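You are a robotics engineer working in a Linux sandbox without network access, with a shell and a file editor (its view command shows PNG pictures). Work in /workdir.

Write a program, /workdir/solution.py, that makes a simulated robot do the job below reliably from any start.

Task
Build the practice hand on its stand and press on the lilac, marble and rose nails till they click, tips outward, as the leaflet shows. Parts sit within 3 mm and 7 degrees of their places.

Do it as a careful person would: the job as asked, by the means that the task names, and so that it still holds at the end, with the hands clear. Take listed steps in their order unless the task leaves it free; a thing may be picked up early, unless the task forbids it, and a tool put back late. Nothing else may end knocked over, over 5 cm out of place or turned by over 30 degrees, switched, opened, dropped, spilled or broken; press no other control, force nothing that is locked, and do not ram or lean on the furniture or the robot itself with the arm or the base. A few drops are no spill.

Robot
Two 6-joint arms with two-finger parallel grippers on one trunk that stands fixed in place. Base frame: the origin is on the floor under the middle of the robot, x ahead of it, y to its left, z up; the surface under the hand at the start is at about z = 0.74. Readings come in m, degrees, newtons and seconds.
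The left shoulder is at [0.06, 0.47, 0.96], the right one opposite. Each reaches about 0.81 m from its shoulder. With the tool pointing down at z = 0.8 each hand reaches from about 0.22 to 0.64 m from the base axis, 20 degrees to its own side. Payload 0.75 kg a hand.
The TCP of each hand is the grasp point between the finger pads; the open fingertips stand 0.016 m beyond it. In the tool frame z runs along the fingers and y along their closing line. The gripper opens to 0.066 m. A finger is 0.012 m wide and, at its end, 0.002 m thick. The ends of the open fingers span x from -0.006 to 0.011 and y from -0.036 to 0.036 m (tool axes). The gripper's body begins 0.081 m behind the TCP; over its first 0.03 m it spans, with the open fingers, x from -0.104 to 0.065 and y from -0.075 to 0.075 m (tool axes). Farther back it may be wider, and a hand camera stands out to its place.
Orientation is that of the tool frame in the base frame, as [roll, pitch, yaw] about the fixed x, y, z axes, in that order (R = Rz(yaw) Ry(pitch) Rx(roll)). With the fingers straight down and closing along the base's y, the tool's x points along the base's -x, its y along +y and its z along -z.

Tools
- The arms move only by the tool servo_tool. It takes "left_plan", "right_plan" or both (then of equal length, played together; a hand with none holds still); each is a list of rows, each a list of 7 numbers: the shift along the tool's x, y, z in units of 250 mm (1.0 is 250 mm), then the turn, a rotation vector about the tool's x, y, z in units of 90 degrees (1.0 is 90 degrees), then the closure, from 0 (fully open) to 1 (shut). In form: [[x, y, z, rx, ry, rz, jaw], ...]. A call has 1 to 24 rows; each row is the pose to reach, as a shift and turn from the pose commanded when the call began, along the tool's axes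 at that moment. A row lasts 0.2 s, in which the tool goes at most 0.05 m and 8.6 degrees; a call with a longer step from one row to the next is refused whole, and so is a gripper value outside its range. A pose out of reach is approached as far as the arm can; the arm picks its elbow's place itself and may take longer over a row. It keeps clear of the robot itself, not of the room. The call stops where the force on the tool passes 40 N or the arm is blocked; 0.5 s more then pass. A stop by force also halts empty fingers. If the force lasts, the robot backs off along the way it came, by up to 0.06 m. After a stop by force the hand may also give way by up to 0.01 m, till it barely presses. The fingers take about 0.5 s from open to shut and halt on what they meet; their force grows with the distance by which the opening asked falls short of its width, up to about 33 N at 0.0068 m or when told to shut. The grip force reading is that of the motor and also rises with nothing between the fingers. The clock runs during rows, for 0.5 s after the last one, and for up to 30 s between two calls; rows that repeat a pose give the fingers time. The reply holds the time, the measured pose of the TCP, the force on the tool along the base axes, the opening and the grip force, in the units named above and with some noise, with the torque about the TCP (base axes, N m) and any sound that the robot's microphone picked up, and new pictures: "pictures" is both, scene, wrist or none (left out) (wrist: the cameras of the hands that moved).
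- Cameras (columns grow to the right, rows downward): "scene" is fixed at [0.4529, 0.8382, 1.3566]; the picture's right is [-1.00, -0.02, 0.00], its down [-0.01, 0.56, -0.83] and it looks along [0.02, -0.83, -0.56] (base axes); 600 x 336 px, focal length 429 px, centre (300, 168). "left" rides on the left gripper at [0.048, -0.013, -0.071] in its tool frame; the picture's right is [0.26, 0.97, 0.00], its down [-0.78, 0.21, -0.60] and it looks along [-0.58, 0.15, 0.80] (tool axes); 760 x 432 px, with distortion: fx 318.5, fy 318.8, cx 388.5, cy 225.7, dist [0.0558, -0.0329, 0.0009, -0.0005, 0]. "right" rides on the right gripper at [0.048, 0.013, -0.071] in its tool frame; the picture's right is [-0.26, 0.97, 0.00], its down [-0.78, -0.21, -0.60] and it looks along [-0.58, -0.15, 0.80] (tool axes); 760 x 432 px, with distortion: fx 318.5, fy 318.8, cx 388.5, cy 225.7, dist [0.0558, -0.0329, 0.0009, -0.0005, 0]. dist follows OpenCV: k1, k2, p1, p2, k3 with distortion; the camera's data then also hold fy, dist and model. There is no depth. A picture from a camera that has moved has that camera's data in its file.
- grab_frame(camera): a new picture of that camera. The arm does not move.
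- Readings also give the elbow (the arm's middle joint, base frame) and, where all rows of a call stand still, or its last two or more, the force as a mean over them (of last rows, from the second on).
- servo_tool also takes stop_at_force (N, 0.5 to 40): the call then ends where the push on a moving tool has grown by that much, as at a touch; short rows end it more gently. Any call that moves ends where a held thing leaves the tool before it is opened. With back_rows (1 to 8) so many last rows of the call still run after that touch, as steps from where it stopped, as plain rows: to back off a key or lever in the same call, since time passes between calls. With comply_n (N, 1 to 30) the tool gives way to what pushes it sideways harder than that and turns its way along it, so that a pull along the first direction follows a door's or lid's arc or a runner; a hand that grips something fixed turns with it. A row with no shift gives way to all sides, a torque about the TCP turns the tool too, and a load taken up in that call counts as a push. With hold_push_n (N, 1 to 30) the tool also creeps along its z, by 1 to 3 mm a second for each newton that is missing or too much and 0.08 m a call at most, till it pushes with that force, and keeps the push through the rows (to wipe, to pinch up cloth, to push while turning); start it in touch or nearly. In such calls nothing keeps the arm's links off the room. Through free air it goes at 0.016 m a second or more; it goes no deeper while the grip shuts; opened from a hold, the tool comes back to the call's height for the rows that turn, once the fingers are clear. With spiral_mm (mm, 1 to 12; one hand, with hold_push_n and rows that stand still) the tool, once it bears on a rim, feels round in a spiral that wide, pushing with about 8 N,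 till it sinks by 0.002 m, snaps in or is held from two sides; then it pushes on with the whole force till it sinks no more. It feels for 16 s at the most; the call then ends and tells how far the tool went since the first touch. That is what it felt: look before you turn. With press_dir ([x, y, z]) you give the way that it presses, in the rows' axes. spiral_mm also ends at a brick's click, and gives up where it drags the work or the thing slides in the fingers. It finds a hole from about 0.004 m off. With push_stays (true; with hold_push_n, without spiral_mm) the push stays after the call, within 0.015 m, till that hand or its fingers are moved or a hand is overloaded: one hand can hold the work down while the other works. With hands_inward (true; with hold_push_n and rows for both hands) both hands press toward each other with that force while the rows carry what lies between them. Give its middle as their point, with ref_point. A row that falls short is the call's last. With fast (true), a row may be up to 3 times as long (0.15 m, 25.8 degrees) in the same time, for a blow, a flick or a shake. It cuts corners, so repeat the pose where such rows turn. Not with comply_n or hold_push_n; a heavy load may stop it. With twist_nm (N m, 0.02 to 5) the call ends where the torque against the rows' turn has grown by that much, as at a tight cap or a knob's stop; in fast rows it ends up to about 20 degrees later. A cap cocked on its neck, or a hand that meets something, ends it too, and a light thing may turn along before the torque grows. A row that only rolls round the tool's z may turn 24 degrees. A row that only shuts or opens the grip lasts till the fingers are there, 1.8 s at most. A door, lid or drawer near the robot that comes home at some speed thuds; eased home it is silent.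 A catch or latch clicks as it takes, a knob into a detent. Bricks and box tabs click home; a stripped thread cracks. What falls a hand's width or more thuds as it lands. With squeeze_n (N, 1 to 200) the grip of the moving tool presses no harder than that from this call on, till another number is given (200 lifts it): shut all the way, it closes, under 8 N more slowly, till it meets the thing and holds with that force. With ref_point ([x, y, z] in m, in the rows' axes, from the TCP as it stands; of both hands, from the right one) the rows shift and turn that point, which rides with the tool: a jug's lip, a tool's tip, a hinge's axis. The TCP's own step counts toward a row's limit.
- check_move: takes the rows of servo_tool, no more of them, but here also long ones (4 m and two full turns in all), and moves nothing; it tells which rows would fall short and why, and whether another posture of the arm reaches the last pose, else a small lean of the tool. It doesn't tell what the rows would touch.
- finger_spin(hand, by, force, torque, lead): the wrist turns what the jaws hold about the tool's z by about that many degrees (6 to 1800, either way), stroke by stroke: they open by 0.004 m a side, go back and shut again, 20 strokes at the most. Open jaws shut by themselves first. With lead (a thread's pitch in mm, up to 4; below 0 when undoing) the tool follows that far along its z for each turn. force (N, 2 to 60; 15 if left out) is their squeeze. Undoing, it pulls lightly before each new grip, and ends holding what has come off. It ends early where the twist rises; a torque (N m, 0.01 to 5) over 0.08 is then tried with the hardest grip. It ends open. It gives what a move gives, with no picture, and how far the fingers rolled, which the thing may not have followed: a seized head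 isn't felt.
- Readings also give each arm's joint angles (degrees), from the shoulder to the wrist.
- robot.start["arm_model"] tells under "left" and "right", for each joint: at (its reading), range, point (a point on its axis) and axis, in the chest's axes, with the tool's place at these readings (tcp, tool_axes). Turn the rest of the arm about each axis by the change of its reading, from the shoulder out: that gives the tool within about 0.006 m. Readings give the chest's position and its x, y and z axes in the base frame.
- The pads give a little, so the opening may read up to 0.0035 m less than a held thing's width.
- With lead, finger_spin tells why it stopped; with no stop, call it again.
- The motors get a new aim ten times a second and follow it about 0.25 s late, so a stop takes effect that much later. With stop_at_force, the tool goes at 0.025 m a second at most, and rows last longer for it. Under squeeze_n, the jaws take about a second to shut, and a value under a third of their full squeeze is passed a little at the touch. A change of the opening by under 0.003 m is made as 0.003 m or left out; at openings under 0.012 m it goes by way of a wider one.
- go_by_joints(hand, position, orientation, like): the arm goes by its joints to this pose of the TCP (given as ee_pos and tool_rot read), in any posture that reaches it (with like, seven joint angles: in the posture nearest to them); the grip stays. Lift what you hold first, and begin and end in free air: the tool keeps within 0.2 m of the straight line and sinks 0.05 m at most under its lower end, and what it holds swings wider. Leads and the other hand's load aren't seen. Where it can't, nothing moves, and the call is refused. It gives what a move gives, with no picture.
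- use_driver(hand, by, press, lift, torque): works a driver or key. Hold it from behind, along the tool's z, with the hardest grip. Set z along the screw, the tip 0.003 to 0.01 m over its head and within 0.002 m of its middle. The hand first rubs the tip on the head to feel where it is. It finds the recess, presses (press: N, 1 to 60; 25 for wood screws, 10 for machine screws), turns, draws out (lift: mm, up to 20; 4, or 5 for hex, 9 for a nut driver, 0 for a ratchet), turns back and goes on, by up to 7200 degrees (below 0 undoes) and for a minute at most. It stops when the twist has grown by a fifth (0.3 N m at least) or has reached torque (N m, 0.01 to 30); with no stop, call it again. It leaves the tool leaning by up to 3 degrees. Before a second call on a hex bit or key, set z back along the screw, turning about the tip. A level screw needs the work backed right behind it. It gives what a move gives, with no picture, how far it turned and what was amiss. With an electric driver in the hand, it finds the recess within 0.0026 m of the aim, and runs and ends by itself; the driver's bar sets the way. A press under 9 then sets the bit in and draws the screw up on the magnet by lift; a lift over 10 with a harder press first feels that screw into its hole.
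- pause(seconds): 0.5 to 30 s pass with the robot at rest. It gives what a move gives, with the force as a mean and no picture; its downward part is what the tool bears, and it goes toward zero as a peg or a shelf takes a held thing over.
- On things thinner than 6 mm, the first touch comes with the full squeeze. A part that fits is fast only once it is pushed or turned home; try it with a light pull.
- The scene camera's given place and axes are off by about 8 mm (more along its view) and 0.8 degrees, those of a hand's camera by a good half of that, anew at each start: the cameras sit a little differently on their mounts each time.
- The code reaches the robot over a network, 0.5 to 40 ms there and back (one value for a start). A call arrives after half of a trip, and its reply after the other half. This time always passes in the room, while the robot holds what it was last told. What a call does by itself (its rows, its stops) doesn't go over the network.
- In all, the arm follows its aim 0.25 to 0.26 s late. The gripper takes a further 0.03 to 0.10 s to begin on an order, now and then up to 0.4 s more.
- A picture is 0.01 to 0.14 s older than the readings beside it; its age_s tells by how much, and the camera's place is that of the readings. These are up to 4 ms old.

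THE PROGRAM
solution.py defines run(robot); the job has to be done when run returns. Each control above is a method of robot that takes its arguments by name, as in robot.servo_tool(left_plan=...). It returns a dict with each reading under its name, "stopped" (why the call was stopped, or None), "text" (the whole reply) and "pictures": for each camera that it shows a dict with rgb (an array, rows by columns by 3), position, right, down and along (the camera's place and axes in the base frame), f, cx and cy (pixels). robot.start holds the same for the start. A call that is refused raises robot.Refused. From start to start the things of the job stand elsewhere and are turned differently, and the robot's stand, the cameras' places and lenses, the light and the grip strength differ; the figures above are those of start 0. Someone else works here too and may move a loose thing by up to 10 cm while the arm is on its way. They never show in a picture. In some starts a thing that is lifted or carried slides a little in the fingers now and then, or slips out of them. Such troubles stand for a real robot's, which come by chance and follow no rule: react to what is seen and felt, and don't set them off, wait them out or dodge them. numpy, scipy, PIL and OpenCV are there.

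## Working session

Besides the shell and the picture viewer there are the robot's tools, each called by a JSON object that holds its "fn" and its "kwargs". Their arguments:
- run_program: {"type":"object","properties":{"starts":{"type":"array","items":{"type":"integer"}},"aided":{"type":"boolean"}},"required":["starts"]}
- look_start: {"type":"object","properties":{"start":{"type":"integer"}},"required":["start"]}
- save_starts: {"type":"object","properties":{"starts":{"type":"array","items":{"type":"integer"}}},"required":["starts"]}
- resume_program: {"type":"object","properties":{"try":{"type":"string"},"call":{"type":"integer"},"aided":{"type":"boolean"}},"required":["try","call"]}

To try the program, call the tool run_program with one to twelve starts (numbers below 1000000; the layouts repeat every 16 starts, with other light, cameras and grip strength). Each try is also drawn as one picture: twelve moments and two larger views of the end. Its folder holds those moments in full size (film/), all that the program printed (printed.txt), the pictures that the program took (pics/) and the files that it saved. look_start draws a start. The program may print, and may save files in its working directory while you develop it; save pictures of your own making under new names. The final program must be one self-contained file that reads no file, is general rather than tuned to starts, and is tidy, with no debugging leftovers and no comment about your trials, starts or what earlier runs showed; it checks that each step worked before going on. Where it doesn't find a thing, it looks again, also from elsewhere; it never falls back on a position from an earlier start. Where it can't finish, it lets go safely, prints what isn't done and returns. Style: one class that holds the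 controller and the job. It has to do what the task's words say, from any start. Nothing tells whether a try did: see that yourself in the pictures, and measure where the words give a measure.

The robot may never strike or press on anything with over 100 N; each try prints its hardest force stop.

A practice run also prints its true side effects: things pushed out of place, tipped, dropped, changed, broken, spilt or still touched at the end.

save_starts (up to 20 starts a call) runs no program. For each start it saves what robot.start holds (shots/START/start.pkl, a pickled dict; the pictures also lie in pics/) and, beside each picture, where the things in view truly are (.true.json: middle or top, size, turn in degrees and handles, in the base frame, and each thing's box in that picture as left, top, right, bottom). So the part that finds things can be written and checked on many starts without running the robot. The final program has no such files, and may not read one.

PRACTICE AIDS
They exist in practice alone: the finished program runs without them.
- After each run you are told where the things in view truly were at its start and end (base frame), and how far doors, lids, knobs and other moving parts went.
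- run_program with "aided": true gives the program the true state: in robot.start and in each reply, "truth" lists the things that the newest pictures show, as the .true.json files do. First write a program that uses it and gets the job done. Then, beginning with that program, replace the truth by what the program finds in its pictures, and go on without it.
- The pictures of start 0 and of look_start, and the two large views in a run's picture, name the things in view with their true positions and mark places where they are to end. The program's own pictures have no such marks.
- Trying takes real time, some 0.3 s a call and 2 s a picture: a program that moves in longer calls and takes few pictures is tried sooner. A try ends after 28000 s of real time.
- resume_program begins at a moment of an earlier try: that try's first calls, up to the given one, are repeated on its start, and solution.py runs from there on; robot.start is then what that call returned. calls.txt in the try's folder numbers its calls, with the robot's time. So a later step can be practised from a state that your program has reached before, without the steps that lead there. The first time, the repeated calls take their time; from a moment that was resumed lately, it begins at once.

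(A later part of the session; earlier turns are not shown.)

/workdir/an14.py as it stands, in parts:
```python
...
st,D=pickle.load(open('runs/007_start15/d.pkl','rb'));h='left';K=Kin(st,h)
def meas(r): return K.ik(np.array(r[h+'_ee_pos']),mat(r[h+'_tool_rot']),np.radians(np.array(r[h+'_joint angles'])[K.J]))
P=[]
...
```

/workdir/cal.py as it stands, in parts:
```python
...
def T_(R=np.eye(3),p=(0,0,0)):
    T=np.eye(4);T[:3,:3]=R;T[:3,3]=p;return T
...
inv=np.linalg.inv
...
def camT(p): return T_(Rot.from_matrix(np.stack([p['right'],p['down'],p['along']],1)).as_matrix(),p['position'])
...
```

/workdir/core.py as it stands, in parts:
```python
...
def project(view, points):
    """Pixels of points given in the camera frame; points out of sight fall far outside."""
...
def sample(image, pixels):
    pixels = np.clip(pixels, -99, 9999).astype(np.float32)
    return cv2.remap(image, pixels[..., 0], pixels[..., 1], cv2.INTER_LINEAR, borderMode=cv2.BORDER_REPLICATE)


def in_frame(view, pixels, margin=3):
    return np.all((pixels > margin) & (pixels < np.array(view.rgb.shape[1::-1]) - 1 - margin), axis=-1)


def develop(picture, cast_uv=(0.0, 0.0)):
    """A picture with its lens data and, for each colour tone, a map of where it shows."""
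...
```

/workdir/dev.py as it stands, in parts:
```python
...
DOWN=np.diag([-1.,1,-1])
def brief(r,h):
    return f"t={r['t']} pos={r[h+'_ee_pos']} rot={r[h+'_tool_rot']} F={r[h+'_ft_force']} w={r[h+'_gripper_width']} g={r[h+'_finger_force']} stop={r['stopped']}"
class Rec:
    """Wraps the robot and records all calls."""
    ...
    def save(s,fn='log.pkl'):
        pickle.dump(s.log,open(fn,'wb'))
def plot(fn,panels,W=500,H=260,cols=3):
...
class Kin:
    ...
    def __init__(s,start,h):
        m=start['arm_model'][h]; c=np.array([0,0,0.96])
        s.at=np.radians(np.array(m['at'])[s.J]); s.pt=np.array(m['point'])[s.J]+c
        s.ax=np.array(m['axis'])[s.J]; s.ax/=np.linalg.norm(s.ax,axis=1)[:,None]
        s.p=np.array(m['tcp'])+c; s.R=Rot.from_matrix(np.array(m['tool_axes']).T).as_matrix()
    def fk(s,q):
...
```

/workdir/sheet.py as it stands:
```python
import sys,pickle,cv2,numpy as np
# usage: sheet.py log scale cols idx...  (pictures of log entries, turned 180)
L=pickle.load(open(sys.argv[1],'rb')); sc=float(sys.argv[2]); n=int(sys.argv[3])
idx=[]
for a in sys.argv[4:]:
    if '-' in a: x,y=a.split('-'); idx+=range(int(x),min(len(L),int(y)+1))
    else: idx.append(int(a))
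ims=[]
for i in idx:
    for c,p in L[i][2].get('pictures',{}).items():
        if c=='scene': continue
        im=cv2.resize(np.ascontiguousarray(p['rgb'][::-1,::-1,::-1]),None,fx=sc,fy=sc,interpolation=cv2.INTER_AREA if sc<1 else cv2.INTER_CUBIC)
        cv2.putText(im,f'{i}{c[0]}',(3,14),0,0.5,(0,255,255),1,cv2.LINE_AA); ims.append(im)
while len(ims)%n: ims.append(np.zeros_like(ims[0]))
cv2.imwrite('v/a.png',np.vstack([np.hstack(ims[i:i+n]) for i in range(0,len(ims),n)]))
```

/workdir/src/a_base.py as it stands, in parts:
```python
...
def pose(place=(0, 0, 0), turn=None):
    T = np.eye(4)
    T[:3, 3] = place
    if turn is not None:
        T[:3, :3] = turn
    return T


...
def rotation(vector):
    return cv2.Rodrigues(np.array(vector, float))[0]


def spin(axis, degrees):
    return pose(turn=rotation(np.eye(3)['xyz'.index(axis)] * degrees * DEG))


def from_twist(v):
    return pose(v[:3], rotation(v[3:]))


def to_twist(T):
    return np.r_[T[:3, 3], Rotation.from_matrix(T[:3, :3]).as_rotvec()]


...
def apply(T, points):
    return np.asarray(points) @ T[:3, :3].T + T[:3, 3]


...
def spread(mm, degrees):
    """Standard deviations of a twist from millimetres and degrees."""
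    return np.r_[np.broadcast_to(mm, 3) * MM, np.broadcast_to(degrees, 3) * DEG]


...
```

```bash
cd /workdir; cat > src/d_arm.py <<'E'
    # ------------------------------------------------------------ arm model

    def make_arm(self, name, side):
        start = self.robot.start
        model = start['arm_model'][name]
        chest = np.array(start['chest position'])
        axes = np.array(model['axis'])[JOINTS]
        tool = Rotation.from_matrix(np.array(model['tool_axes']).T).as_matrix()
        camera = Rotation.from_matrix(np.array([[0.2564 * side, 0.9666, 0], [-0.7757, 0.2058 * side, -0.5967],
                                                [-0.5765, 0.1529 * side, 0.8026]]).T).as_matrix()
        return Bag(name=name, side=side, at=np.array(model['at'])[JOINTS] * DEG,
                   limits=np.array(model['range'])[JOINTS] * DEG, points=np.array(model['point'])[JOINTS] + chest,
                   axes=axes / norm(axes, axis=1)[:, None], tool=pose(model['tcp'] + chest, tool),
                   drawn_mount=pose((0.0483, -0.0126 * side, -0.0708), camera), mount=np.zeros(6),
                   errors=np.zeros(len(ARM_SPREAD)), aim=None, friction=np.ones(6), jaw=0.0, load=None, tint=None)

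    def chain(self, arm, q):
        """The tool's pose as it is read at these joint angles, and its Jacobian in the base frame."""
        T, axes, points = np.eye(4), [], []
        for axis, point, angle in zip(arm.axes, arm.points, q - arm.at):
            axes.append(T[:3, :3] @ axis)
            points.append(apply(T, point))
            R = rotation(axis * angle)
            T = T @ pose(point - R @ point, R)
        T = T @ arm.tool
        axes = np.array(axes)
        return T, np.vstack([np.cross(axes, T[:3, 3] - np.array(points)).T, axes.T])

    def leverage(self, T, J):
        """How far each joint lifts the weight of the hand."""
        return J[2] + np.cross(J[3:].T, -0.12 * T[:3, 2])[:, 2]

    def error_basis(self, T, J):
        """How joint offsets, a tool offset and sag move the true tool, as twists in its own frame."""
        own = np.kron(np.eye(2), T[:3, :3].T) @ J
        return np.c_[own, np.eye(6), (own * self.leverage(T, J))[:, [1, 2, 4]]]

    def true_chain(self, arm, q):
        T, J = self.chain(arm, q)
        return T @ from_twist(self.error_basis(T, J) @ arm.errors), J

    def tool(self, arm):
        return self.true_chain(arm, arm.q)[0]

    def miss(self, T, goal):
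        return np.r_[goal[:3, 3] - T[:3, 3], Rotation.from_matrix(goal[:3, :3] @ T[:3, :3].T).as_rotvec()]

    def joints_for(self, arm, goal, seed=None):
        """Joint angles that bring the true tool to the goal, or None."""
        wrist = goal[:3, 3] - 0.2 * goal[:3, 2] - arm.points[1]
        if norm(wrist) > REACH + 0.012:
            return None
        q = seed
        if q is None:
            bearing = np.arctan2(wrist[1], wrist[0])
            bend = np.arccos(min(norm(wrist) / 0.606, 0.99))
            q = np.array([-arm.side * bearing, np.pi / 2 - bend, 2 * bend, 0, np.pi / 2 - bend, 0])
            q[5] = to_twist(inv(self.chain(arm, q)[0]) @ goal)[5] * np.sign(arm.axes[5] @ arm.tool[:3, 2])
        for _ in range(25):
            T, J = self.true_chain(arm, q)
            error = self.miss(T, goal)
            if norm(error) < 2e-5:
                break
            step = solve(J.T @ J + 1e-5 * np.eye(6), J.T @ error)
            q = q + step * min(1, 0.4 / np.abs(step).max())
        else:
            return None
        if seed is None:
            q[5] = (q[5] + np.pi) % (2 * np.pi) - np.pi
        inside = np.all((q > arm.limits[:, 0] + 4 * DEG) & (q < arm.limits[:, 1] - 4 * DEG))
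        return q if inside and q[2] > 14 * DEG and q[4] > 10 * DEG else None

    def dead_band(self, arm, q):
        """Middle and half width of the range of (command - angle) within which friction holds each joint."""
        lever = -self.leverage(*self.chain(arm, q))
        middle = np.array([0, -0.03 - 2.95 * lever[1], -1.1 * lever[2], 0, 0, 0])
        half = np.array([0.15, 0.47 + 1.42 * lever[1], 0.55, 0.22, 0.35, 0.28])
        return middle * DEG, half * arm.friction * DEG

    # ------------------------------------------------------------ arm motion

    def take_readings(self, reply):
        self.reply = reply
        for arm in self.arms:
            read = pose(reply[arm.name + '_ee_pos'],
                        Rotation.from_euler('xyz', reply[arm.name + '_tool_rot'], degrees=True).as_matrix())
            q = np.array(reply[arm.name + '_joint angles'])[JOINTS] * DEG
            T, J = self.chain(arm, q)
            weight = spread(0.1, 0.04) ** -2
            arm.q = q + solve(J.T * weight @ J + np.eye(6) / (0.05 * DEG) ** 2, J.T * weight @ self.miss(T, read))
            arm.width = reply[arm.name + '_gripper_width']
            if arm.aim is None:
                arm.aim = arm.q + self.dead_band(arm, arm.q)[0]

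    def send(self, arm, aims, **options):
        """Commands joint angles, one row each."""
        back = inv(self.chain(arm, arm.aim)[0])
        scale = np.repeat([0.25, np.pi / 2], 3)
        rows = [[*map(float, to_twist(back @ self.chain(arm, q)[0]) / scale), float(arm.jaw)] for q in aims]
        reply = self.robot.servo_tool(**{arm.name + '_plan': rows}, **options)
        arm.aim = None if reply['stopped'] else aims[-1]
        self.take_readings(reply)
        return reply

    def drive(self, arm, path, **options):
        """Runs through joint angles, adding to each command what friction takes from it."""
        before, way = arm.q, np.zeros(6)
        offset = arm.aim - arm.q - self.dead_band(arm, arm.q)[0]
        moved = np.abs(np.array(path) - arm.q).max(0) > 0.01 * DEG
        aims = []
        for q in path:
            way = np.where(np.abs(q - before) > 0.01 * DEG, np.sign(q - before), way)
            middle, half = self.dead_band(arm, q)
            if not aims:
                aims.append(arm.q + self.dead_band(arm, arm.q)[0] + offset + 0.8 * way * half)
            aims.append(q + middle + offset + way * half)
            before = q
        aims += [aims[-1]] * 2 + [before + middle + offset]
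        aims = self.short_steps(arm, aims)
        while len(aims) > 24:
            part, aims = aims[:20], aims[20:]
            if self.send(arm, part)['stopped']:
                return self.reply
        reply = self.send(arm, aims, **options)
        if not reply['stopped']:
            arm.aim = np.where(moved, arm.q + self.dead_band(arm, arm.q)[0], arm.aim)
        return reply

    def short_steps(self, arm, aims):
        """Splits rows that would go farther than a row may."""
        rows, last = [], arm.aim
        for q in aims:
            step = self.miss(self.chain(arm, last)[0], self.chain(arm, q)[0])
            n = int(max(norm(step[:3]) / 0.046, norm(step[3:]) / (8 * DEG))) + 1
            rows += [last + (q - last) * k / n for k in range(1, n + 1)]
            last = q
        return rows

    def straight(self, arm, q0, q1, step):
        """Joint angles along a straight line of the tool, in steps of so many millimetres."""
        T0, T1 = self.true_chain(arm, q0)[0], self.true_chain(arm, q1)[0]
        n = int(max(norm(T1[:3, 3] - T0[:3, 3]) / (step * MM), np.abs(q1 - q0).max() / (7 * DEG))) + 1
        path = []
        for share in np.arange(1, n) / n:
            q = q0 + (q1 - q0) * share
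            T = self.true_chain(arm, q)[0]
            T[:3, 3] = T0[:3, 3] + (T1[:3, 3] - T0[:3, 3]) * share
            exact = self.joints_for(arm, T, q)
            path.append(q if exact is None else exact)
        return path + [q1]

    def move(self, arm, *goals, step=25, **options):
        """Moves the true tool straight from goal to goal."""
        path = [arm.q]
        for goal in goals:
            q = self.joints_for(arm, goal)
            if q is None:
                raise Setback('out of reach')
            path += self.straight(arm, path[-1], q, step)
        return self.drive(arm, path[1:], **options)

    def settle(self, arm, goal, point=(0, 0, 0), within=(0.5, 0.5, 1.0), frame=np.eye(3), tries=12):
        """Brings a point that rides with the tool to its place, to so many millimetres along the frame's axes."""
        weight = 1 / spread(within, 1.0)
        turn = np.kron(np.eye(2), frame.T)
        for attempt in range(tries + 1):
            T, J = self.true_chain(arm, arm.q)
            error = self.miss(T, goal)
            error[:3] = apply(goal, point) - apply(T, point)
            error = weight * (turn @ error)
            if np.abs(error).max() < 1 or attempt == tries:
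                return np.abs(error).max() < 1.6
            J[:3] += np.cross(J[3:].T, T[:3, :3] @ point).T
            J = weight[:, None] * (turn @ J)
            options = []
            for count in range(1, 7):
                for chosen in map(list, combinations(range(6), count)):
                    step = np.zeros(6)
                    step[chosen] = np.linalg.lstsq(J[:, chosen], error, rcond=None)[0]
                    options.append((norm(error - J @ step) ** 2 + norm(J[:, chosen] * JITTER[chosen]) ** 2, step))
            self.drive(arm, [arm.q + min(options, key=lambda option: option[0])[1]])

    def set_jaws(self, arm, width, **options):
        """Opens the jaws to so many millimetres; 0 grips."""
        arm.jaw = float(np.clip(1 - width / 66, 0, 1))
        return self.send(arm, [arm.aim], **options)

    def viewpoint(self, arm, target, distance, yaw, pitch):
        """A tool pose from which the camera shows the target clear of the jaws."""
        T = spin('z', yaw) @ spin('y', -pitch) @ DOWN
        sight = np.array([-0.42, 0.1 * arm.side, 0.9])
        T[:3, 3] = target - T[:3, :3] @ (sight / norm(sight) * distance + arm.drawn_mount[:3, 3])
        return T
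E
cat > src/c_head.py <<'E'
# ---------------------------------------------------------------- the robot

JOINTS = [0, 1, 3, 4, 5, 6]
REACH = 0.590
JITTER = np.array([0.06, 0.14, 0.2, 0.17, 0.2, 0.15]) * DEG
ARM_SPREAD = np.r_[np.array([1, 1, 1, 2, 2, 4]) * DEG, spread(3, 0.5), 0.05, 0.05, 0.05]


class Setback(Exception):
    """A step did not work out and has to be begun again."""


class HandBuilder:
    def __init__(self, robot):
        self.robot = robot
        self.left, self.right = self.arms = self.make_arm('left', 1), self.make_arm('right', -1)
        self.take_readings(robot.start)

E
cat > build.sh <<'E'
#!/bin/bash
cd /workdir; python3 - <<'P'
import glob
parts=[open(f).read().rstrip('\n') for f in sorted(glob.glob('src/*.py'))]
out=parts[0]
for p in parts[1:]: out+=('\n\n' if p.startswith('    ') else '\n\n\n')+p
open('job.py','w').write(out+'\n')
P
E
chmod +x build.sh; ./build.sh
cat > solution.py <<'E'
import sys; sys.path.insert(0,'/workdir')
from job import *
from dev import Rec
import pickle
def run(robot):
    rb=Rec(robot);b=HandBuilder(rb);D=[]
    drive=b.drive
    def logged(arm,path,**k):
        q0=arm.q.copy();r=drive(arm,path,**k);D.append((arm.name,q0,path,arm.q.copy(),arm.aim.copy()));return r
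    b.drive=logged
    park=lambda a:pose((0.33,0.34*a.side,0.98))@DOWN
    b.move(b.left,park(b.left))
    for arm in (b.right,b.left):
        s=arm.side;y=0.22 if s>0 else -0.2
        for k,(x,yy,d,yaw,pitch) in enumerate(((0.44,y,.30,0,-20),(0.58,y,.28,0,-5),(0.47,y+.04*s,.26,-75*s,-15),(0.47,y-.05*s,.26,60*s,-10),(0.48,0.04,.26,-45*s,5 if s>0 else 15))):
            T=b.viewpoint(arm,(x,yy,0.745),d,yaw,pitch)
            if b.joints_for(arm,T) is None: print('unreachable',arm.name,k,T[:3,3]);continue
            if k==1: b.set_jaws(arm,16)
            if k==2: b.set_jaws(arm,66)
            b.move(arm,T,pictures='wrist');e=b.miss(b.tool(arm),T)
            n=len(rb.log);ok=b.settle(arm,T,within=(.4,.4,1))
            print(arm.name[0],k,(e[:3]*1e3).round(1),len(rb.log)-n,ok,end='; ')
        b.move(arm,park(arm))
    rb.log.append(('D',{},D));rb.save()
E
python3 - <<'E'
import sys,pickle; sys.path.insert(0,'/workdir')
from job import *
L=pickle.load(open('runs/005_start15/log.pkl','rb'))
b=HandBuilder(Bag(start=L[0][2]))
import time;t=time.time()
for arm in b.arms:
    s=arm.side;y=0.22 if s>0 else -0.2
    for k,(x,yy,d,yaw,pitch) in enumerate(((0.44,y,.30,0,-20),(0.58,y,.28,0,-5),(0.47,y+.04*s,.26,-75*s,-15),(0.47,y-.05*s,.26,60*s,-10),(0.48,0.04,.26,-45*s,5 if s>0 else 15))):
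        T=b.viewpoint(arm,(x,yy,0.745),d,yaw,pitch);q=b.joints_for(arm,T);print(T[:3,3].round(3),None if q is None else np.degrees(q).round())
print(time.time()-t)
E
```

```text
[0.435 0.203 0.959] [ 31.  34.  61.  10. 102.  32.]
[0.527 0.205 0.932] [29. 44. 46.  2. 94. 29.]
[0.453 0.273 0.919] [ 31.  27.  80. -10.  84. -42.]
[0.466 0.136 0.917] [36. 36. 64. 10. 79. 94.]
[0.417 0.084 0.903] [47. 34. 70. -0. 71.  2.]
[ 0.435 -0.183  0.959] [ 33.  37.  56.  11. 104.  34.]
[ 0.527 -0.185  0.932] [31. 48. 40.  3. 97. 31.]
[ 0.453 -0.253  0.919] [ 33.  29.  77. -10.  86. -40.]
[ 0.466 -0.116  0.917] [37. 39. 59. 10. 81. 96.]
[ 0.399 -0.022  0.887] [54. 36. 71. -3. 58. 10.]
0.03767895698547363
```

{"fn": "run_program", "kwargs": {"starts": [18,28]}}

```text
start 18: the program ran to its end; ended at 159 s after 86 calls; force stops 0; side effects: none; picture: runs/009_start18/film.png
truly, at the start (base frame, m): hand stand middle [0.55, 0.071, 0.759], turned -92.0 degrees; purple cradle bar middle [0.384, 0.28, 0.753], turned -105.0 degrees; practice palm middle [0.539, 0.275, 0.758], turned 76.0 degrees; long practice finger middle [0.517, -0.045, 0.748], turned 148.0 degrees; practice thumb middle [0.546, -0.13, 0.755], turned -90.0 degrees; medium practice finger middle [0.537, -0.17, 0.754], turned -90.0 degrees; short practice finger middle [0.652, -0.221, 0.748], turned 4.0 degrees; medium practice finger middle [0.524, -0.209, 0.754], turned -77.0 degrees; marble nail middle [0.422, -0.09, 0.76], turned -90.0 degrees; lilac nail middle [0.422, -0.13, 0.76], turned -90.0 degrees; rose nail middle [0.422, -0.17, 0.76], turned -90.0 degrees; marble nail middle [0.422, -0.21, 0.76], turned -90.0 degrees; lilac nail middle [0.422, -0.25, 0.76], turned -90.0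 degrees; finger board middle [0.495, -0.17, 0.749], turned -90.0 degrees
truly, at the end (base frame, m): hand stand middle [0.55, 0.071, 0.759], turned -92.0 degrees; purple cradle bar middle [0.384, 0.28, 0.753], turned -105.0 degrees; practice palm middle [0.539, 0.275, 0.758], turned 76.0 degrees; long practice finger middle [0.517, -0.045, 0.748], turned 148.0 degrees; practice thumb middle [0.546, -0.13, 0.755], turned -90.0 degrees; medium practice finger middle [0.537, -0.17, 0.754], turned -90.0 degrees; short practice finger middle [0.652, -0.221, 0.748], turned 4.0 degrees; medium practice finger middle [0.524, -0.209, 0.754], turned -77.0 degrees; marble nail middle [0.422, -0.09, 0.76], turned -90.0 degrees; lilac nail middle [0.422, -0.13, 0.76], turned -90.0 degrees; rose nail middle [0.422, -0.17, 0.76], turned -90.0 degrees; marble nail middle [0.422, -0.21, 0.76], turned -90.0 degrees; lilac nail middle [0.422, -0.25, 0.76], turned -90.0 degrees; palm board middle [0.52, 0.303, 0.743], turned -108.0 degrees; finger board middle [0.495, -0.17, 0.749], turned -90.0 degrees
r 0 [1.1 2.  1.8] 5 True; r 1 [-0.3 -1.2 -5.4] 12 True; r 2 [0.8 1.7 6. ] 2 True; r 3 [-1.9 -0.9 -0.3] 12 False; r 4 [ 0.1  0.1 -1. ] 0 True; l 0 [-0.6  0.7 -0. ] 9 True; l 1 [ 1.2 -0.3 -0.7] 2 True; l 2 [1.5 0.2 4.9] 11 True; l 3 [-0.3 -0.3 -3.1] 12 True; l 4 [-0.3  1.3  0.3] 3 True;

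start 28: the program ran to its end; ended at 158 s after 84 calls; force stops 0; side effects: none; picture: runs/009_start28/film.png
truly, at the start (base frame, m): hand stand middle [0.522, 0.018, 0.759], turned 86.0 degrees; purple cradle bar middle [0.352, 0.161, 0.756], turned 8.0 degrees; practice palm middle [0.508, 0.237, 0.758], turned -86.0 degrees; long practice finger middle [0.411, -0.179, 0.754], turned -1.0 degrees; practice thumb middle [0.541, -0.145, 0.755], turned -123.0 degrees; medium practice finger middle [0.487, -0.22, 0.754], turned -90.0 degrees; short practice finger middle [0.495, -0.26, 0.754], turned -90.0 degrees; medium practice finger middle [0.442, -0.357, 0.748], turned 71.0 degrees; marble nail middle [0.372, -0.14, 0.76], turned -90.0 degrees; lilac nail middle [0.372, -0.18, 0.76], turned -90.0 degrees; rose nail middle [0.372, -0.22, 0.76], turned -90.0 degrees; marble nail middle [0.372, -0.26, 0.76], turned -90.0 degrees; lilac nail middle [0.372, -0.3, 0.76], turned -90.0 degrees; finger board middle [0.445, -0.22, 0.749], turned -90.0 degrees; palm board middle [0.441, 0.219, 0.743], turned -87.0 degrees
truly, at the end (base frame, m): hand stand middle [0.522, 0.018, 0.759], turned 86.0 degrees; purple cradle bar middle [0.352, 0.161, 0.756], turned 8.0 degrees; practice palm middle [0.508, 0.237, 0.758], turned -86.0 degrees; long practice finger middle [0.411, -0.179, 0.754], turned -1.0 degrees; practice thumb middle [0.541, -0.145, 0.755], turned -123.0 degrees; medium practice finger middle [0.487, -0.22, 0.754], turned -90.0 degrees; short practice finger middle [0.495, -0.26, 0.754], turned -90.0 degrees; medium practice finger middle [0.442, -0.357, 0.748], turned 71.0 degrees; marble nail middle [0.372, -0.14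, 0.76], turned -90.0 degrees; lilac nail middle [0.372, -0.18, 0.76], turned -90.0 degrees; rose nail middle [0.372, -0.22, 0.76], turned -90.0 degrees; marble nail middle [0.372, -0.26, 0.76], turned -90.0 degrees; lilac nail middle [0.372, -0.3, 0.76], turned -90.0 degrees; finger board middle [0.445, -0.22, 0.749], turned -90.0 degrees; palm board middle [0.441, 0.219, 0.743], turned -87.0 degrees
r 0 [1.4 2.5 2.3] 5 True; r 1 [-0.7  3.  -3.2] 12 True; r 2 [-0.2  0.6  2.5] 10 True; r 3 [-0.7 -0.1  1.2] 2 True; r 4 [0.5 1.3 1.8] 3 True; l 0 [ 1.8 -0.1 -0.2] 5 True; l 1 [-2.8  0.2  4.8] 12 False; l 2 [-0.1 -1.6  6.3] 3 True; l 3 [-0.7  1.7 -2.5] 12 False; l 4 [ 0.3  0.3 -1.7] 2 True;
```

```bash
cd /workdir; cat > an15.py <<'E'
from cal import *
import glob
P=[[] for _ in range(6)];B=[[] for _ in range(6)]
for f in glob.glob(__import__('sys').argv[1]+'/log.pkl'):
    D=pickle.load(open(f,'rb'))[-1][2];last={'left':np.zeros(6),'right':np.zeros(6)}
    for h,q0,path,q1,aim in D:
        prev=path[-2] if len(path)>1 else q0
        d=np.degrees(path[-1]-q0);s=np.sign(np.degrees(path[-1]-prev))*(np.abs(d)>.01);got=np.degrees(q1-q0)
        for j in range(6):
            if len(path)==1: P[j].append((d[j],got[j],s[j]*last[h][j]))
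            else: B[j].append((s[j]*(got[j]-d[j]),s[j]*last[h][j]))
        last[h]=np.where(s!=0,s,last[h])
pan=[]
for j in range(6):
    a=np.array(P[j]);b=np.array(B[j]);sg=np.where(a[:,0]<0,-1,1)
    print(j+1,'idle sd %.3f'%a[a[:,2]==0,1].std(),'big same %.2f %.2f rev %.2f %.2f'%(b[b[:,1]>0,0].mean(),b[b[:,1]>0,0].std(),b[b[:,1]<0,0].mean(),b[b[:,1]<0,0].std()))
    pan.append((f'j{j+1} got vs asked (blue same, red reversed)',[((a[:,0]*sg)[a[:,2]==k],(a[:,1]*sg)[a[:,2]==k],1) for k in (1,-1)]+[(np.array([0,.7]),np.array([0,.7]))]))
plot('v/a.png',pan,W=420,H=260)
E
python3 an15.py 'runs/009*'
```

```text
1 idle sd 0.027 big same 0.02 0.13 rev 0.01 0.17
2 idle sd 0.026 big same 0.04 0.40 rev -0.06 0.30
3 idle sd 0.296 big same 0.18 0.45 rev 0.27 0.39
4 idle sd 0.089 big same -0.08 0.10 rev -0.01 0.14
5 idle sd 0.235 big same 0.12 0.29 rev -0.01 0.35
6 idle sd 0.100 big same 0.00 0.17 rev 0.27 0.25
```

View /workdir/v/a.png

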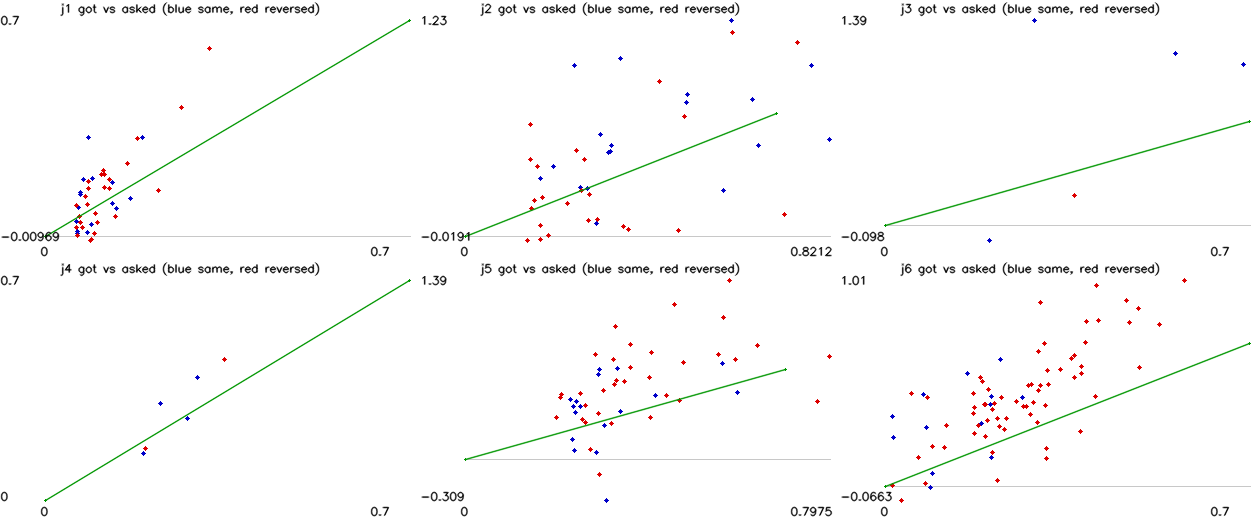

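```bash
cd /workdir; python3 - <<'E'
from cal import *
L=pickle.load(open('runs/009_start28/log.pkl','rb'));D=L[-1][2]
np.set_printoptions(formatter={'float':lambda v:'%5.2f'%v if abs(v)>.005 else '    .'})
for h,q0,path,q1,aim in D[36:66]:
    print(h[0],len(path),np.degrees(path[-1]-q0),np.degrees(q1-q0),int(np.degrees(q1[2])))
p=L[3][2]['pictures'];print({k:v for k,v in list(p.values())[0].items() if k!='rgb'} if p else L[3][0])
E
```

```text
r 1 [    .     .     .     .     . -0.49] [ 0.01 -0.02 -0.12 -0.19  0.48 -0.58] 71
r 1 [    .     .     .     .     .  0.19] [ 0.03 -0.03 -0.03  0.02 -0.11  0.40] 71
r 14 [-27.94 -44.48 43.75  2.59 15.93 15.79] [-28.24 -44.82 44.16  2.82 15.84 15.01] 115
l 8 [ 5.28 43.18 -54.73 10.58 28.48  5.98] [ 5.43 42.93 -54.33 10.48 28.48  6.37] 61
l 1 [-0.11     .     .     . -0.46 -0.41] [-0.22 -0.03  0.09 -0.03 -1.20 -0.99] 61
l 1 [ 0.11     .     .     .  0.64  0.57] [ 0.20  0.01  0.01 -0.09  0.88  1.01] 61
l 1 [    .     .     .     . -0.26 -0.38] [-0.01 -0.01  0.07     . -0.42 -0.59] 61
l 1 [    .     .     .     .     .  0.20] [-0.04 -0.01 -0.09  0.02  0.47  0.47] 61
l 1 [    .     .     .     . -0.29 -0.29] [    .  0.02 -0.21 -0.04 -0.06 -0.47] 60
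l 4 [-2.47 10.05 -14.33 -7.76 -7.94 -2.81] [-2.58 10.90 -14.98 -7.79 -8.13 -3.01] 45
l 1 [ 0.12 -0.49     .     .  0.80  0.22] [ 0.19 -0.68  0.83  0.19  0.80  0.29] 46
l 1 [-0.13 -0.27     .     . -0.77     .] [-0.07 -0.27 -0.64 -0.05 -0.45  0.34] 45
l 1 [    .  0.36     .     .  0.28 -0.41] [-0.01  0.06  0.34 -0.03  0.08 -0.81] 46
l 1 [    .     .     .     .     .  0.39] [ 0.02 -0.06  0.07 -0.04 -0.07  0.81] 46
l 1 [    .     .     .     .     . -0.40] [    .  0.01  0.10  0.02 -0.06 -0.44] 46
l 1 [    .     .     .     .     .  0.03] [-0.01  0.02  0.01 -0.03 -0.01 -0.07] 46
l 1 [    .     .     .     .     .  0.09] [-0.01 -0.02     .     .  0.07     .] 46
l 1 [    .     .     .     . -0.21     .] [ 0.01     . -0.03  0.09 -0.50  0.01] 46
l 1 [-0.06     .     .     .  0.33     .] [-0.09 -0.05 -0.69 -0.08  1.03  0.02] 45
l 1 [ 0.06  0.50     .     .     .     .] [ 0.10  0.76 -0.22 -0.01  0.25  0.08] 45
l 1 [    . -0.15     .     .     .     .] [ 0.01 -0.16  1.12  0.04 -0.86  0.05] 46
l 1 [-0.07 -0.60     .     . -0.29     .] [-0.07 -1.23 -0.40  0.04  0.11 -0.06] 46
l 11 [ 2.64 -16.61 34.35 -12.99 -10.18 -70.38] [ 2.51 -16.03 34.73 -13.13 -10.66 -70.60] 80
l 1 [ 0.19 -0.82     .     .     .  0.31] [ 0.32 -0.55 -0.49  0.10  0.56  0.50] 80
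l 1 [-0.18     .     .     .     . -0.28] [-0.32 -0.03 -0.06 -0.02     . -0.35] 80
l 1 [    .     .     .  0.34     .     .] [-0.02 -0.05  0.04  0.45 -0.05 -0.04] 80
l 20 [ 4.51  9.52 -16.41 20.17 -4.91 135.48] [ 4.68  9.66 -17.15 20.00 -4.49 135.69] 63
l 1 [-0.11  0.26     .     .  0.41     .] [-0.16  0.28  0.19 -0.02  0.33 -0.12] 63
l 1 [    . -0.15     .     .     .     .] [ 0.01 -0.63  0.62     . -0.35 -0.03] 63
l 1 [    .  0.16     .     . -0.47     .] [-0.02  0.40  0.04  0.01 -0.46     .] 63
servo_tool
```

```bash
cd /workdir; cat > solution.py <<'E'
import sys; sys.path.insert(0,'/workdir')
from job import *
def run(robot):
    b=HandBuilder(robot);a=b.left
    np.set_printoptions(formatter={'float':lambda v:'%5.2f'%v if abs(v)>.025 else '    .'})
    b.move(a,pose((0.53,0.2,0.9))@DOWN);c=a.aim.copy()
    e=lambda j,v:np.eye(6)[j]*v*DEG
    def T(tag,aims,n=5):
        o=[]
        for k in range(n):
            q=a.q.copy();b.send(a,aims(1 if k%2 else -1));o.append(str(((a.q-q)/DEG)[[1,2,4]]))
        print(tag,*o)
    print(a.q/DEG)
    T('null  ',lambda s:[c])
    T('null24',lambda s:[c]*24)
    T('j6    ',lambda s:[c+e(5,s)]*3+[c])
    T('j1    ',lambda s:[c+e(0,s)]*3+[c])
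    T('j2fast',lambda s:[c+e(1,s*.9)]*3+[c])
    T('j2slow',lambda s:[c+e(1,s*.9*k/6) for k in (1,2,3,4,5,6,6,6,5,4,3,2,1,0)])
    T('j2big ',lambda s:[c+e(1,s*1.6)]*3+[c])
    T('j2bigs',lambda s:[c+e(1,s*1.6*k/6) for k in (1,2,3,4,5,6,6,6,5,4,3,2,1,0)])
    T('j5    ',lambda s:[c+e(4,s*.7)]*3+[c])
    T('j3    ',lambda s:[c+e(2,s*.9)]*3+[c])
    T('null  ',lambda s:[c])
E
```

```text
(no output)
```

{"fn": "run_program", "kwargs": {"starts": [28]}}

```text
start 28: the program ran to its end; ended at 111 s after 56 calls; force stops 0; side effects: none; picture: runs/010_start28/film.png
truly, at the start (base frame, m): hand stand middle [0.522, 0.018, 0.759], turned 86.0 degrees; purple cradle bar middle [0.352, 0.161, 0.756], turned 8.0 degrees; practice palm middle [0.508, 0.237, 0.758], turned -86.0 degrees; long practice finger middle [0.411, -0.179, 0.754], turned -1.0 degrees; practice thumb middle [0.541, -0.145, 0.755], turned -123.0 degrees; medium practice finger middle [0.487, -0.22, 0.754], turned -90.0 degrees; short practice finger middle [0.495, -0.26, 0.754], turned -90.0 degrees; medium practice finger middle [0.442, -0.357, 0.748], turned 71.0 degrees; marble nail middle [0.372, -0.14, 0.76], turned -90.0 degrees; lilac nail middle [0.372, -0.18, 0.76], turned -90.0 degrees; rose nail middle [0.372, -0.22, 0.76], turned -90.0 degrees; marble nail middle [0.372, -0.26, 0.76], turned -90.0 degrees; lilac nail middle [0.372, -0.3, 0.76], turned -90.0 degrees; finger board middle [0.445, -0.22, 0.749], turned -90.0 degrees; palm board middle [0.441, 0.219, 0.743], turned -87.0 degrees
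truly, at the end (base frame, m): hand stand middle [0.522, 0.018, 0.759], turned 86.0 degrees; purple cradle bar middle [0.352, 0.161, 0.756], turned 8.0 degrees; practice palm middle [0.508, 0.237, 0.758], turned -86.0 degrees; long practice finger middle [0.411, -0.179, 0.754], turned -1.0 degrees; practice thumb middle [0.541, -0.145, 0.755], turned -123.0 degrees; medium practice finger middle [0.487, -0.22, 0.754], turned -90.0 degrees; short practice finger middle [0.495, -0.26, 0.754], turned -90.0 degrees; medium practice finger middle [0.442, -0.357, 0.748], turned 71.0 degrees; marble nail middle [0.372, -0.14, 0.76], turned -90.0 degrees; lilac nail middle [0.372, -0.18, 0.76], turned -90.0 degrees; rose nail middle [0.372, -0.22, 0.76], turned -90.0 degrees; marble nail middle [0.372, -0.26, 0.76], turned -90.0 degrees; lilac nail middle [0.372, -0.3, 0.76], turned -90.0 degrees; palm board middle [0.441, 0.219, 0.743], turned -87.0 degrees; finger board middle [0.445, -0.22, 0.749], turned -90.0 degrees; leaflet middle [0.802, 0.001, 0.873], turned -90.0 degrees
[29.86 42.65 55.66 -0.18 82.24 29.72]
null   [    .     .     .] [    .     .     .] [    .     .     .] [    .     .     .] [    .     .     .]
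null24 [-0.05     . -0.08] [    . -0.03     .] [-0.05  0.03 -0.06] [    . -0.03     .] [-0.03     .     .]
j6     [    .  0.55 -0.32] [-0.04  0.14     .] [    .     .  0.17] [ 0.03  0.17 -0.53] [-0.03 -0.08  0.33]
j1     [    .  0.17 -0.37] [-0.05 -0.62  0.66] [ 0.04     .     .] [-0.05  0.06 -0.06] [    . -0.05  0.05]
j2fast [    .  0.18 -0.23] [    . -0.19  0.43] [-0.03  0.70 -0.45] [ 0.03 -0.18 -0.24] [-0.06  0.10  0.09]
j2slow [-0.06 -0.14  0.05] [ 0.30 -0.59  0.47] [-0.13  0.21 -0.09] [-0.04 -0.07     .] [    .  0.13 -0.43]
j2big  [-0.39  0.06  0.13] [ 0.18  0.83 -0.28] [-0.61 -0.45  0.16] [ 1.19  0.20 -0.31] [-1.00 -0.19  0.42]
j2bigs [    . -0.09 -0.18] [ 0.86 -0.23  0.37] [-0.56  0.42 -0.47] [ 0.55 -0.62  0.67] [-0.99  0.58 -0.50]
j5     [    . -0.66  0.27] [ 0.04 -0.16  0.21] [ 0.03  0.03 -0.62] [    .  0.26  0.56] [ 0.03  0.09 -0.30]
j3     [    . -0.17  0.16] [    .  0.62 -0.16] [    . -0.88  0.29] [ 0.05  0.57  0.12] [    . -0.27 -0.31]
null   [    .  0.08 -0.05] [    .     .     .] [    .     . -0.05] [    .  0.06 -0.03] [    .     .     .]
```

```bash
cd /workdir; cat > solution.py <<'E'
import sys; sys.path.insert(0,'/workdir')
from job import *
def run(robot):
    b=HandBuilder(robot);a=b.left
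    np.set_printoptions(formatter={'float':lambda v:'%5.2f'%v if abs(v)>.015 else '    .'})
    b.move(a,pose((0.53,0.2,0.9))@DOWN);c=a.aim.copy()
    e=lambda j,v:np.eye(6)[j]*v*DEG
    def tau():
        r=robot.pause(seconds=.5);b.take_readings(r)
        return b.chain(a,a.q)[1].T@np.r_[r.get('left_mean force',r['left_ft_force']),r['left_torque']]
    def T(tag,aims,n=8):
        o=[];t=[]
        for k in range(n):
            b.send(a,aims(1 if k%2 else -1,k));t.append(tau());o.append((a.aim-a.q)/DEG)
        o=np.array(o);t=np.array(t);print(tag,'e',o.mean(0),o.std(0),'\n        t',t.mean(0),t.std(0))
    T('null  ',lambda s,k:[c])
    T('.001  ',lambda s,k:[c+e(5,s*.001)])
    T('.02   ',lambda s,k:[c+e(5,s*.02)])
    T('.2    ',lambda s,k:[c+e(5,s*.2)])
    T('1     ',lambda s,k:[c+e(5,s*1)])
    T('4     ',lambda s,k:[c+e(5,s*3.5)])
    T('1x4   ',lambda s,k:[c+e(5,s*1)]*4)
    T('1 back',lambda s,k:[c+e(5,s*1)]*3+[c])
    T('j2+   ',lambda s,k:[c+e(1,.8)],3)
    T('j2-   ',lambda s,k:[c+e(1,-.8)],3)
    T('j3+   ',lambda s,k:[c+e(2,.4)],3)
    T('j3-   ',lambda s,k:[c+e(2,-.4)],3)
E
```

```text
(no output)
```

{"fn": "run_program", "kwargs": {"starts": [28]}}

```text
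start 28: the program ran to its end; ended at 148 s after 153 calls; force stops 0; side effects: none; picture: runs/011_start28/film.png
truly, at the start (base frame, m): hand stand middle [0.522, 0.018, 0.759], turned 86.0 degrees; purple cradle bar middle [0.352, 0.161, 0.756], turned 8.0 degrees; practice palm middle [0.508, 0.237, 0.758], turned -86.0 degrees; long practice finger middle [0.411, -0.179, 0.754], turned -1.0 degrees; practice thumb middle [0.541, -0.145, 0.755], turned -123.0 degrees; medium practice finger middle [0.487, -0.22, 0.754], turned -90.0 degrees; short practice finger middle [0.495, -0.26, 0.754], turned -90.0 degrees; medium practice finger middle [0.442, -0.357, 0.748], turned 71.0 degrees; marble nail middle [0.372, -0.14, 0.76], turned -90.0 degrees; lilac nail middle [0.372, -0.18, 0.76], turned -90.0 degrees; rose nail middle [0.372, -0.22, 0.76], turned -90.0 degrees; marble nail middle [0.372, -0.26, 0.76], turned -90.0 degrees; lilac nail middle [0.372, -0.3, 0.76], turned -90.0 degrees; finger board middle [0.445, -0.22, 0.749], turned -90.0 degrees; palm board middle [0.441, 0.219, 0.743], turned -87.0 degrees
truly, at the end (base frame, m): hand stand middle [0.522, 0.018, 0.759], turned 86.0 degrees; purple cradle bar middle [0.352, 0.161, 0.756], turned 8.0 degrees; practice palm middle [0.508, 0.237, 0.758], turned -86.0 degrees; long practice finger middle [0.411, -0.179, 0.754], turned -1.0 degrees; practice thumb middle [0.541, -0.145, 0.755], turned -123.0 degrees; medium practice finger middle [0.487, -0.22, 0.754], turned -90.0 degrees; short practice finger middle [0.495, -0.26, 0.754], turned -90.0 degrees; medium practice finger middle [0.442, -0.357, 0.748], turned 71.0 degrees; marble nail middle [0.372, -0.14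, 0.76], turned -90.0 degrees; lilac nail middle [0.372, -0.18, 0.76], turned -90.0 degrees; rose nail middle [0.372, -0.22, 0.76], turned -90.0 degrees; marble nail middle [0.372, -0.26, 0.76], turned -90.0 degrees; lilac nail middle [0.372, -0.3, 0.76], turned -90.0 degrees; palm board middle [0.441, 0.219, 0.743], turned -87.0 degrees; finger board middle [0.445, -0.22, 0.749], turned -90.0 degrees; leaflet middle [0.802, 0.001, 0.873], turned -90.0 degrees
null   e [ 0.04 -1.57 -0.42 -0.08  0.11  0.03] [    .  0.03  0.03  0.02  0.05     .] 
        t [ 0.04 -0.15 -0.67 -0.03 -0.49     .] [ 0.08  0.13  0.20  0.03  0.11  0.02]
.001   e [ 0.08 -1.47 -0.49 -0.11  0.21  0.06] [ 0.02  0.02     .     .     .     .] 
        t [    .     . -0.28 -0.04 -0.23     .] [ 0.08  0.08  0.08  0.03  0.05     .]
.02    e [ 0.08 -1.41 -0.57 -0.13  0.23  0.06] [ 0.02  0.03  0.13  0.02  0.05  0.02] 
        t [ 0.03 -0.33 -1.03     . -0.79     .] [ 0.07  0.49  0.97  0.04  0.62  0.02]
.2     e [ 0.07 -1.30 -0.93 -0.12  0.43  0.04] [ 0.05  0.02  0.08     .  0.09  0.19] 
        t [-0.02 -0.47 -1.20 -0.02 -0.83     .] [ 0.07  0.50  0.83  0.03  0.51  0.02]
1      e [-0.08 -1.19 -1.16  0.09  0.59 -0.17] [ 0.02  0.05  0.12  0.08  0.08  0.28] 
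        t [-0.08     . -0.56     . -0.55     .] [ 0.12  0.51  0.95  0.03  0.61  0.02]
4      e [-0.14 -1.09 -1.26  0.09  0.58 -0.16] [    .  0.02  0.11  0.05  0.11  0.31] 
        t [    .  0.31  0.17  0.02     .     .] [ 0.14  0.97  1.70  0.03  1.01  0.03]
1x4    e [-0.17 -1.04 -1.14  0.14  0.44 -0.16] [ 0.03     .  0.18  0.04  0.17  0.24] 
        t [-0.05  0.25  0.20     .  0.05     .] [ 0.15  0.77  1.41  0.06  0.88  0.03]
1 back e [-0.11 -1.00 -0.98  0.16  0.40 -0.13] [ 0.02  0.02  0.28  0.03  0.17  0.19] 
        t [-0.02  0.55  0.93     .  0.56     .] [ 0.07  0.70  1.19  0.07  0.71  0.03]
j2+    e [-0.10 -0.36 -0.66  0.12  0.09 -0.25] [    .  0.02  0.05     .     .     .] 
        t [ 0.03  1.15  2.86     .  2.03     .] [ 0.10  0.24  0.36  0.05  0.20  0.02]
j2-    e [-0.10 -1.94 -0.11  0.11 -0.31 -0.25] [    .     .  0.07  0.02  0.03     .] 
        t [    .  1.56  1.53  0.02  0.55 -0.02] [ 0.03  0.19  0.31  0.03  0.18  0.02]
j3+    e [-0.03 -1.15 -0.10  0.09  0.08 -0.16] [    .     .  0.05     .  0.02     .] 
        t [ 0.12 -0.95 -1.58     . -0.91  0.03] [ 0.10  0.15  0.26  0.03  0.17     .]
j3-    e [    . -1.09 -0.74 -0.02 -0.09 -0.13] [    .     .  0.06     .     .     .] 
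        t [ 0.16  0.88  1.40  0.02  0.95     .] [ 0.06  0.12  0.24  0.04  0.17  0.03]
```

```bash
cd /workdir; cat > an16.py <<'E'
from fitdev import *
np.set_printoptions(precision=2,formatter={'float':lambda v:'%5.2f'%v})
for s in range(16):
    st=pickle.load(open(f'shots/{s}/start.pkl','rb'));T={}
    for cam in ('left','right','scene'):
        for t in json.load(open(f'shots/{s}/pics/000_{cam}.true.json'))['things']: T[t['name']]=t
    o=[]
    for h in ('left','right'):
        pic=st['pictures'][h];v=c.develop(pic);C=camT(pic)
        def col(P):
            px=project(v,apply(inv(C),P));m=c.in_frame(v,px)
            if m.sum()<10: return np.zeros(3)
            a=np.stack([c.sample(x,px[m][None])[0] for x in (v.u,v.v,v.light)],1);a=a[a[:,2]>3.75]
            return np.median(a,0) if len(a)>10 else np.zeros(3)
        def area(n,x,y,z):
            t=T[n];g=np.stack(np.meshgrid(np.linspace(-x,x,15),np.linspace(-y,y,15),[z]),-1).reshape(-1,3)
            return col(apply(T_(Rz(t['yaw']),t['centre'][:2]+[.74]),g))
        m=(v.v-v.u<-.25)&(v.light>4.3)
        o.append(f"{h[0]} wood {np.array([np.median(x[m]) for x in (v.u,v.v,v.light)])} plate {area('hand stand',.06,.07,.01)} board {area('finger board' if h=='right' else 'palm board',.07,.08,.006)}")
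    print(s,*o)
E
python3 an16.py; python3 sheet.py runs/009_start28/log.pkl 0.66 3 1-90
```

```text
0 l wood [ 0.15 -0.19  5.09] plate [ 0.02  0.02  5.40] board [-0.09  0.11  4.81] r wood [ 0.17 -0.21  5.17] plate [ 0.00  0.00  5.57] board [-0.04  0.07  4.35]
1 l wood [ 0.19 -0.19  5.02] plate [ 0.08 -0.01  5.25] board [-0.04  0.09  4.66] r wood [ 0.19 -0.22  4.95] plate [ 0.04  0.02  5.35] board [-0.03  0.04  4.55]
2 l wood [ 0.18 -0.25  5.04] plate [ 0.06 -0.05  5.40] board [-0.05  0.01  4.81] r wood [ 0.21 -0.26  5.07] plate [ 0.00 -0.00  5.57] board [-0.01  0.05  4.55]
3 l wood [ 0.18 -0.19  5.28] plate [ 0.04  0.02  5.54] board [-0.06  0.10  4.98] r wood [ 0.20 -0.25  5.08] plate [ 0.00  0.00  0.00] board [-0.02  0.03  4.31]
4 l wood [ 0.19 -0.21  5.01] plate [ 0.06  0.01  5.24] board [ 0.00  0.03  4.82] r wood [ 0.19 -0.23  5.01] plate [ 0.06  0.02  5.40] board [-0.05  0.09  4.56]
5 l wood [ 0.14 -0.20  5.06] plate [ 0.02  0.01  5.28] board [-0.10  0.09  4.66] r wood [ 0.20 -0.26  5.13] plate [ 0.05 -0.02  5.47] board [-0.02  0.04  4.51]
6 l wood [ 0.14 -0.22  5.23] plate [ 0.01 -0.01  5.52] board [ 0.06 -0.04  4.91] r wood [ 0.14 -0.24  5.12] plate [ 0.01 -0.00  5.53] board [-0.10  0.07  4.68]
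7 l wood [ 0.16 -0.19  5.29] plate [ 0.04  0.01  5.53] board [ 0.11  0.05  4.94] r wood [ 0.16 -0.20  5.18] plate [ 0.00  0.00  0.00] board [-0.04  0.06  4.37]
8 l wood [ 0.18 -0.21  5.20] plate [ 0.07 -0.01  5.42] board [ 0.16 -0.06  4.88] r wood [ 0.18 -0.23  5.07] plate [ 0.03  0.00  5.53] board [-0.07  0.08  4.55]
9 l wood [ 0.15 -0.20  5.06] plate [ 0.02  0.01  5.32] board [-0.07  0.10  4.67] r wood [ 0.14 -0.20  5.03] plate [ 0.00  0.00  0.00] board [-0.10  0.11  4.57]
10 l wood [ 0.15 -0.24  5.06] plate [ 0.03 -0.03  5.35] board [-0.10  0.05  4.77] r wood [ 0.22 -0.29  4.98] plate [ 0.09 -0.05  5.47] board [-0.02  0.02  4.38]
11 l wood [ 0.14 -0.15  5.12] plate [ 0.01  0.06  5.42] board [-0.11  0.16  4.85] r wood [ 0.12 -0.16  4.86] plate [-0.04  0.07  5.48] board [-0.16  0.19  4.66]
12 l wood [ 0.17 -0.22  5.15] plate [ 0.05 -0.01  5.40] board [-0.07  0.07  4.81] r wood [ 0.16 -0.24  4.94] plate [ 0.02  0.01  5.28] board [-0.04  0.04  4.26]
13 l wood [ 0.16 -0.17  5.11] plate [ 0.03  0.03  5.45] board [ 0.14 -0.07  4.27] r wood [ 0.15 -0.17  5.08] plate [ 0.02  0.05  5.49] board [-0.10  0.14  4.68]
14 l wood [ 0.16 -0.21  5.14] plate [ 0.04 -0.00  5.37] board [-0.08  0.08  4.81] r wood [ 0.17 -0.25  4.89] plate [ 0.04 -0.01  5.38] board [-0.06  0.05  4.33]
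15 l wood [ 0.17 -0.21  5.26] plate [ 0.06 -0.01  5.48] board [ 0.10  0.05  4.79] r wood [ 0.16 -0.24  4.90] plate [ 0.02 -0.00  5.29] board [-0.08  0.06  4.17]Traceback (most recent call last):
  File "/workdir/sheet.py", line 10, in <module>
    for c,p in L[i][2].get('pictures',{}).items():
               ^^^^^^^^^^^
AttributeError: 'list' object has no attribute 'get'
```

View /workdir/v/a.png

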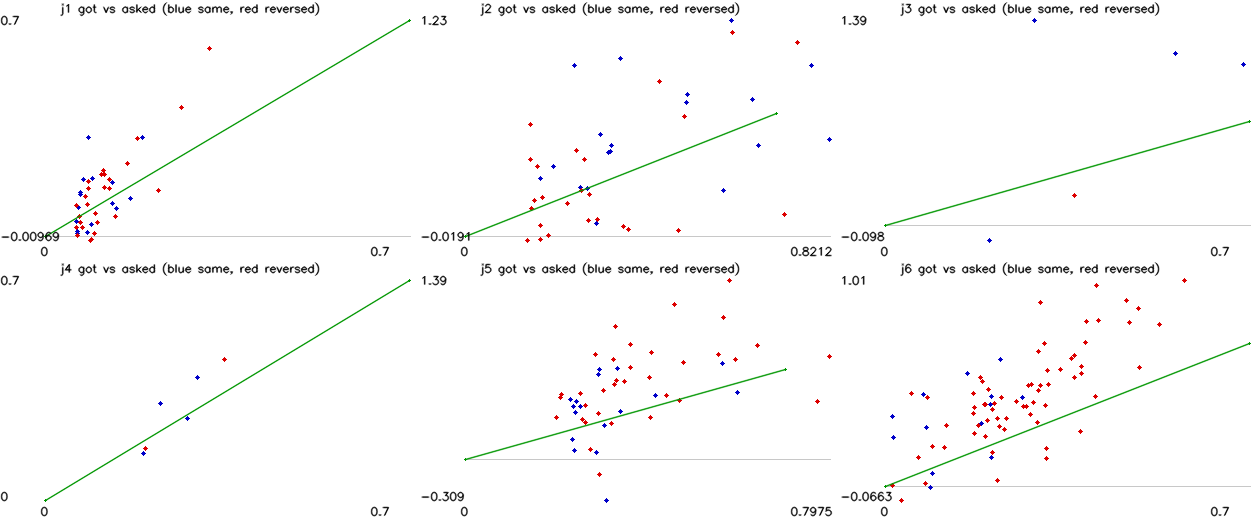

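```bash
cd /workdir; python3 sheet.py runs/009_start28/log.pkl 0.5 4 1-84
```

```text
(no output)
```

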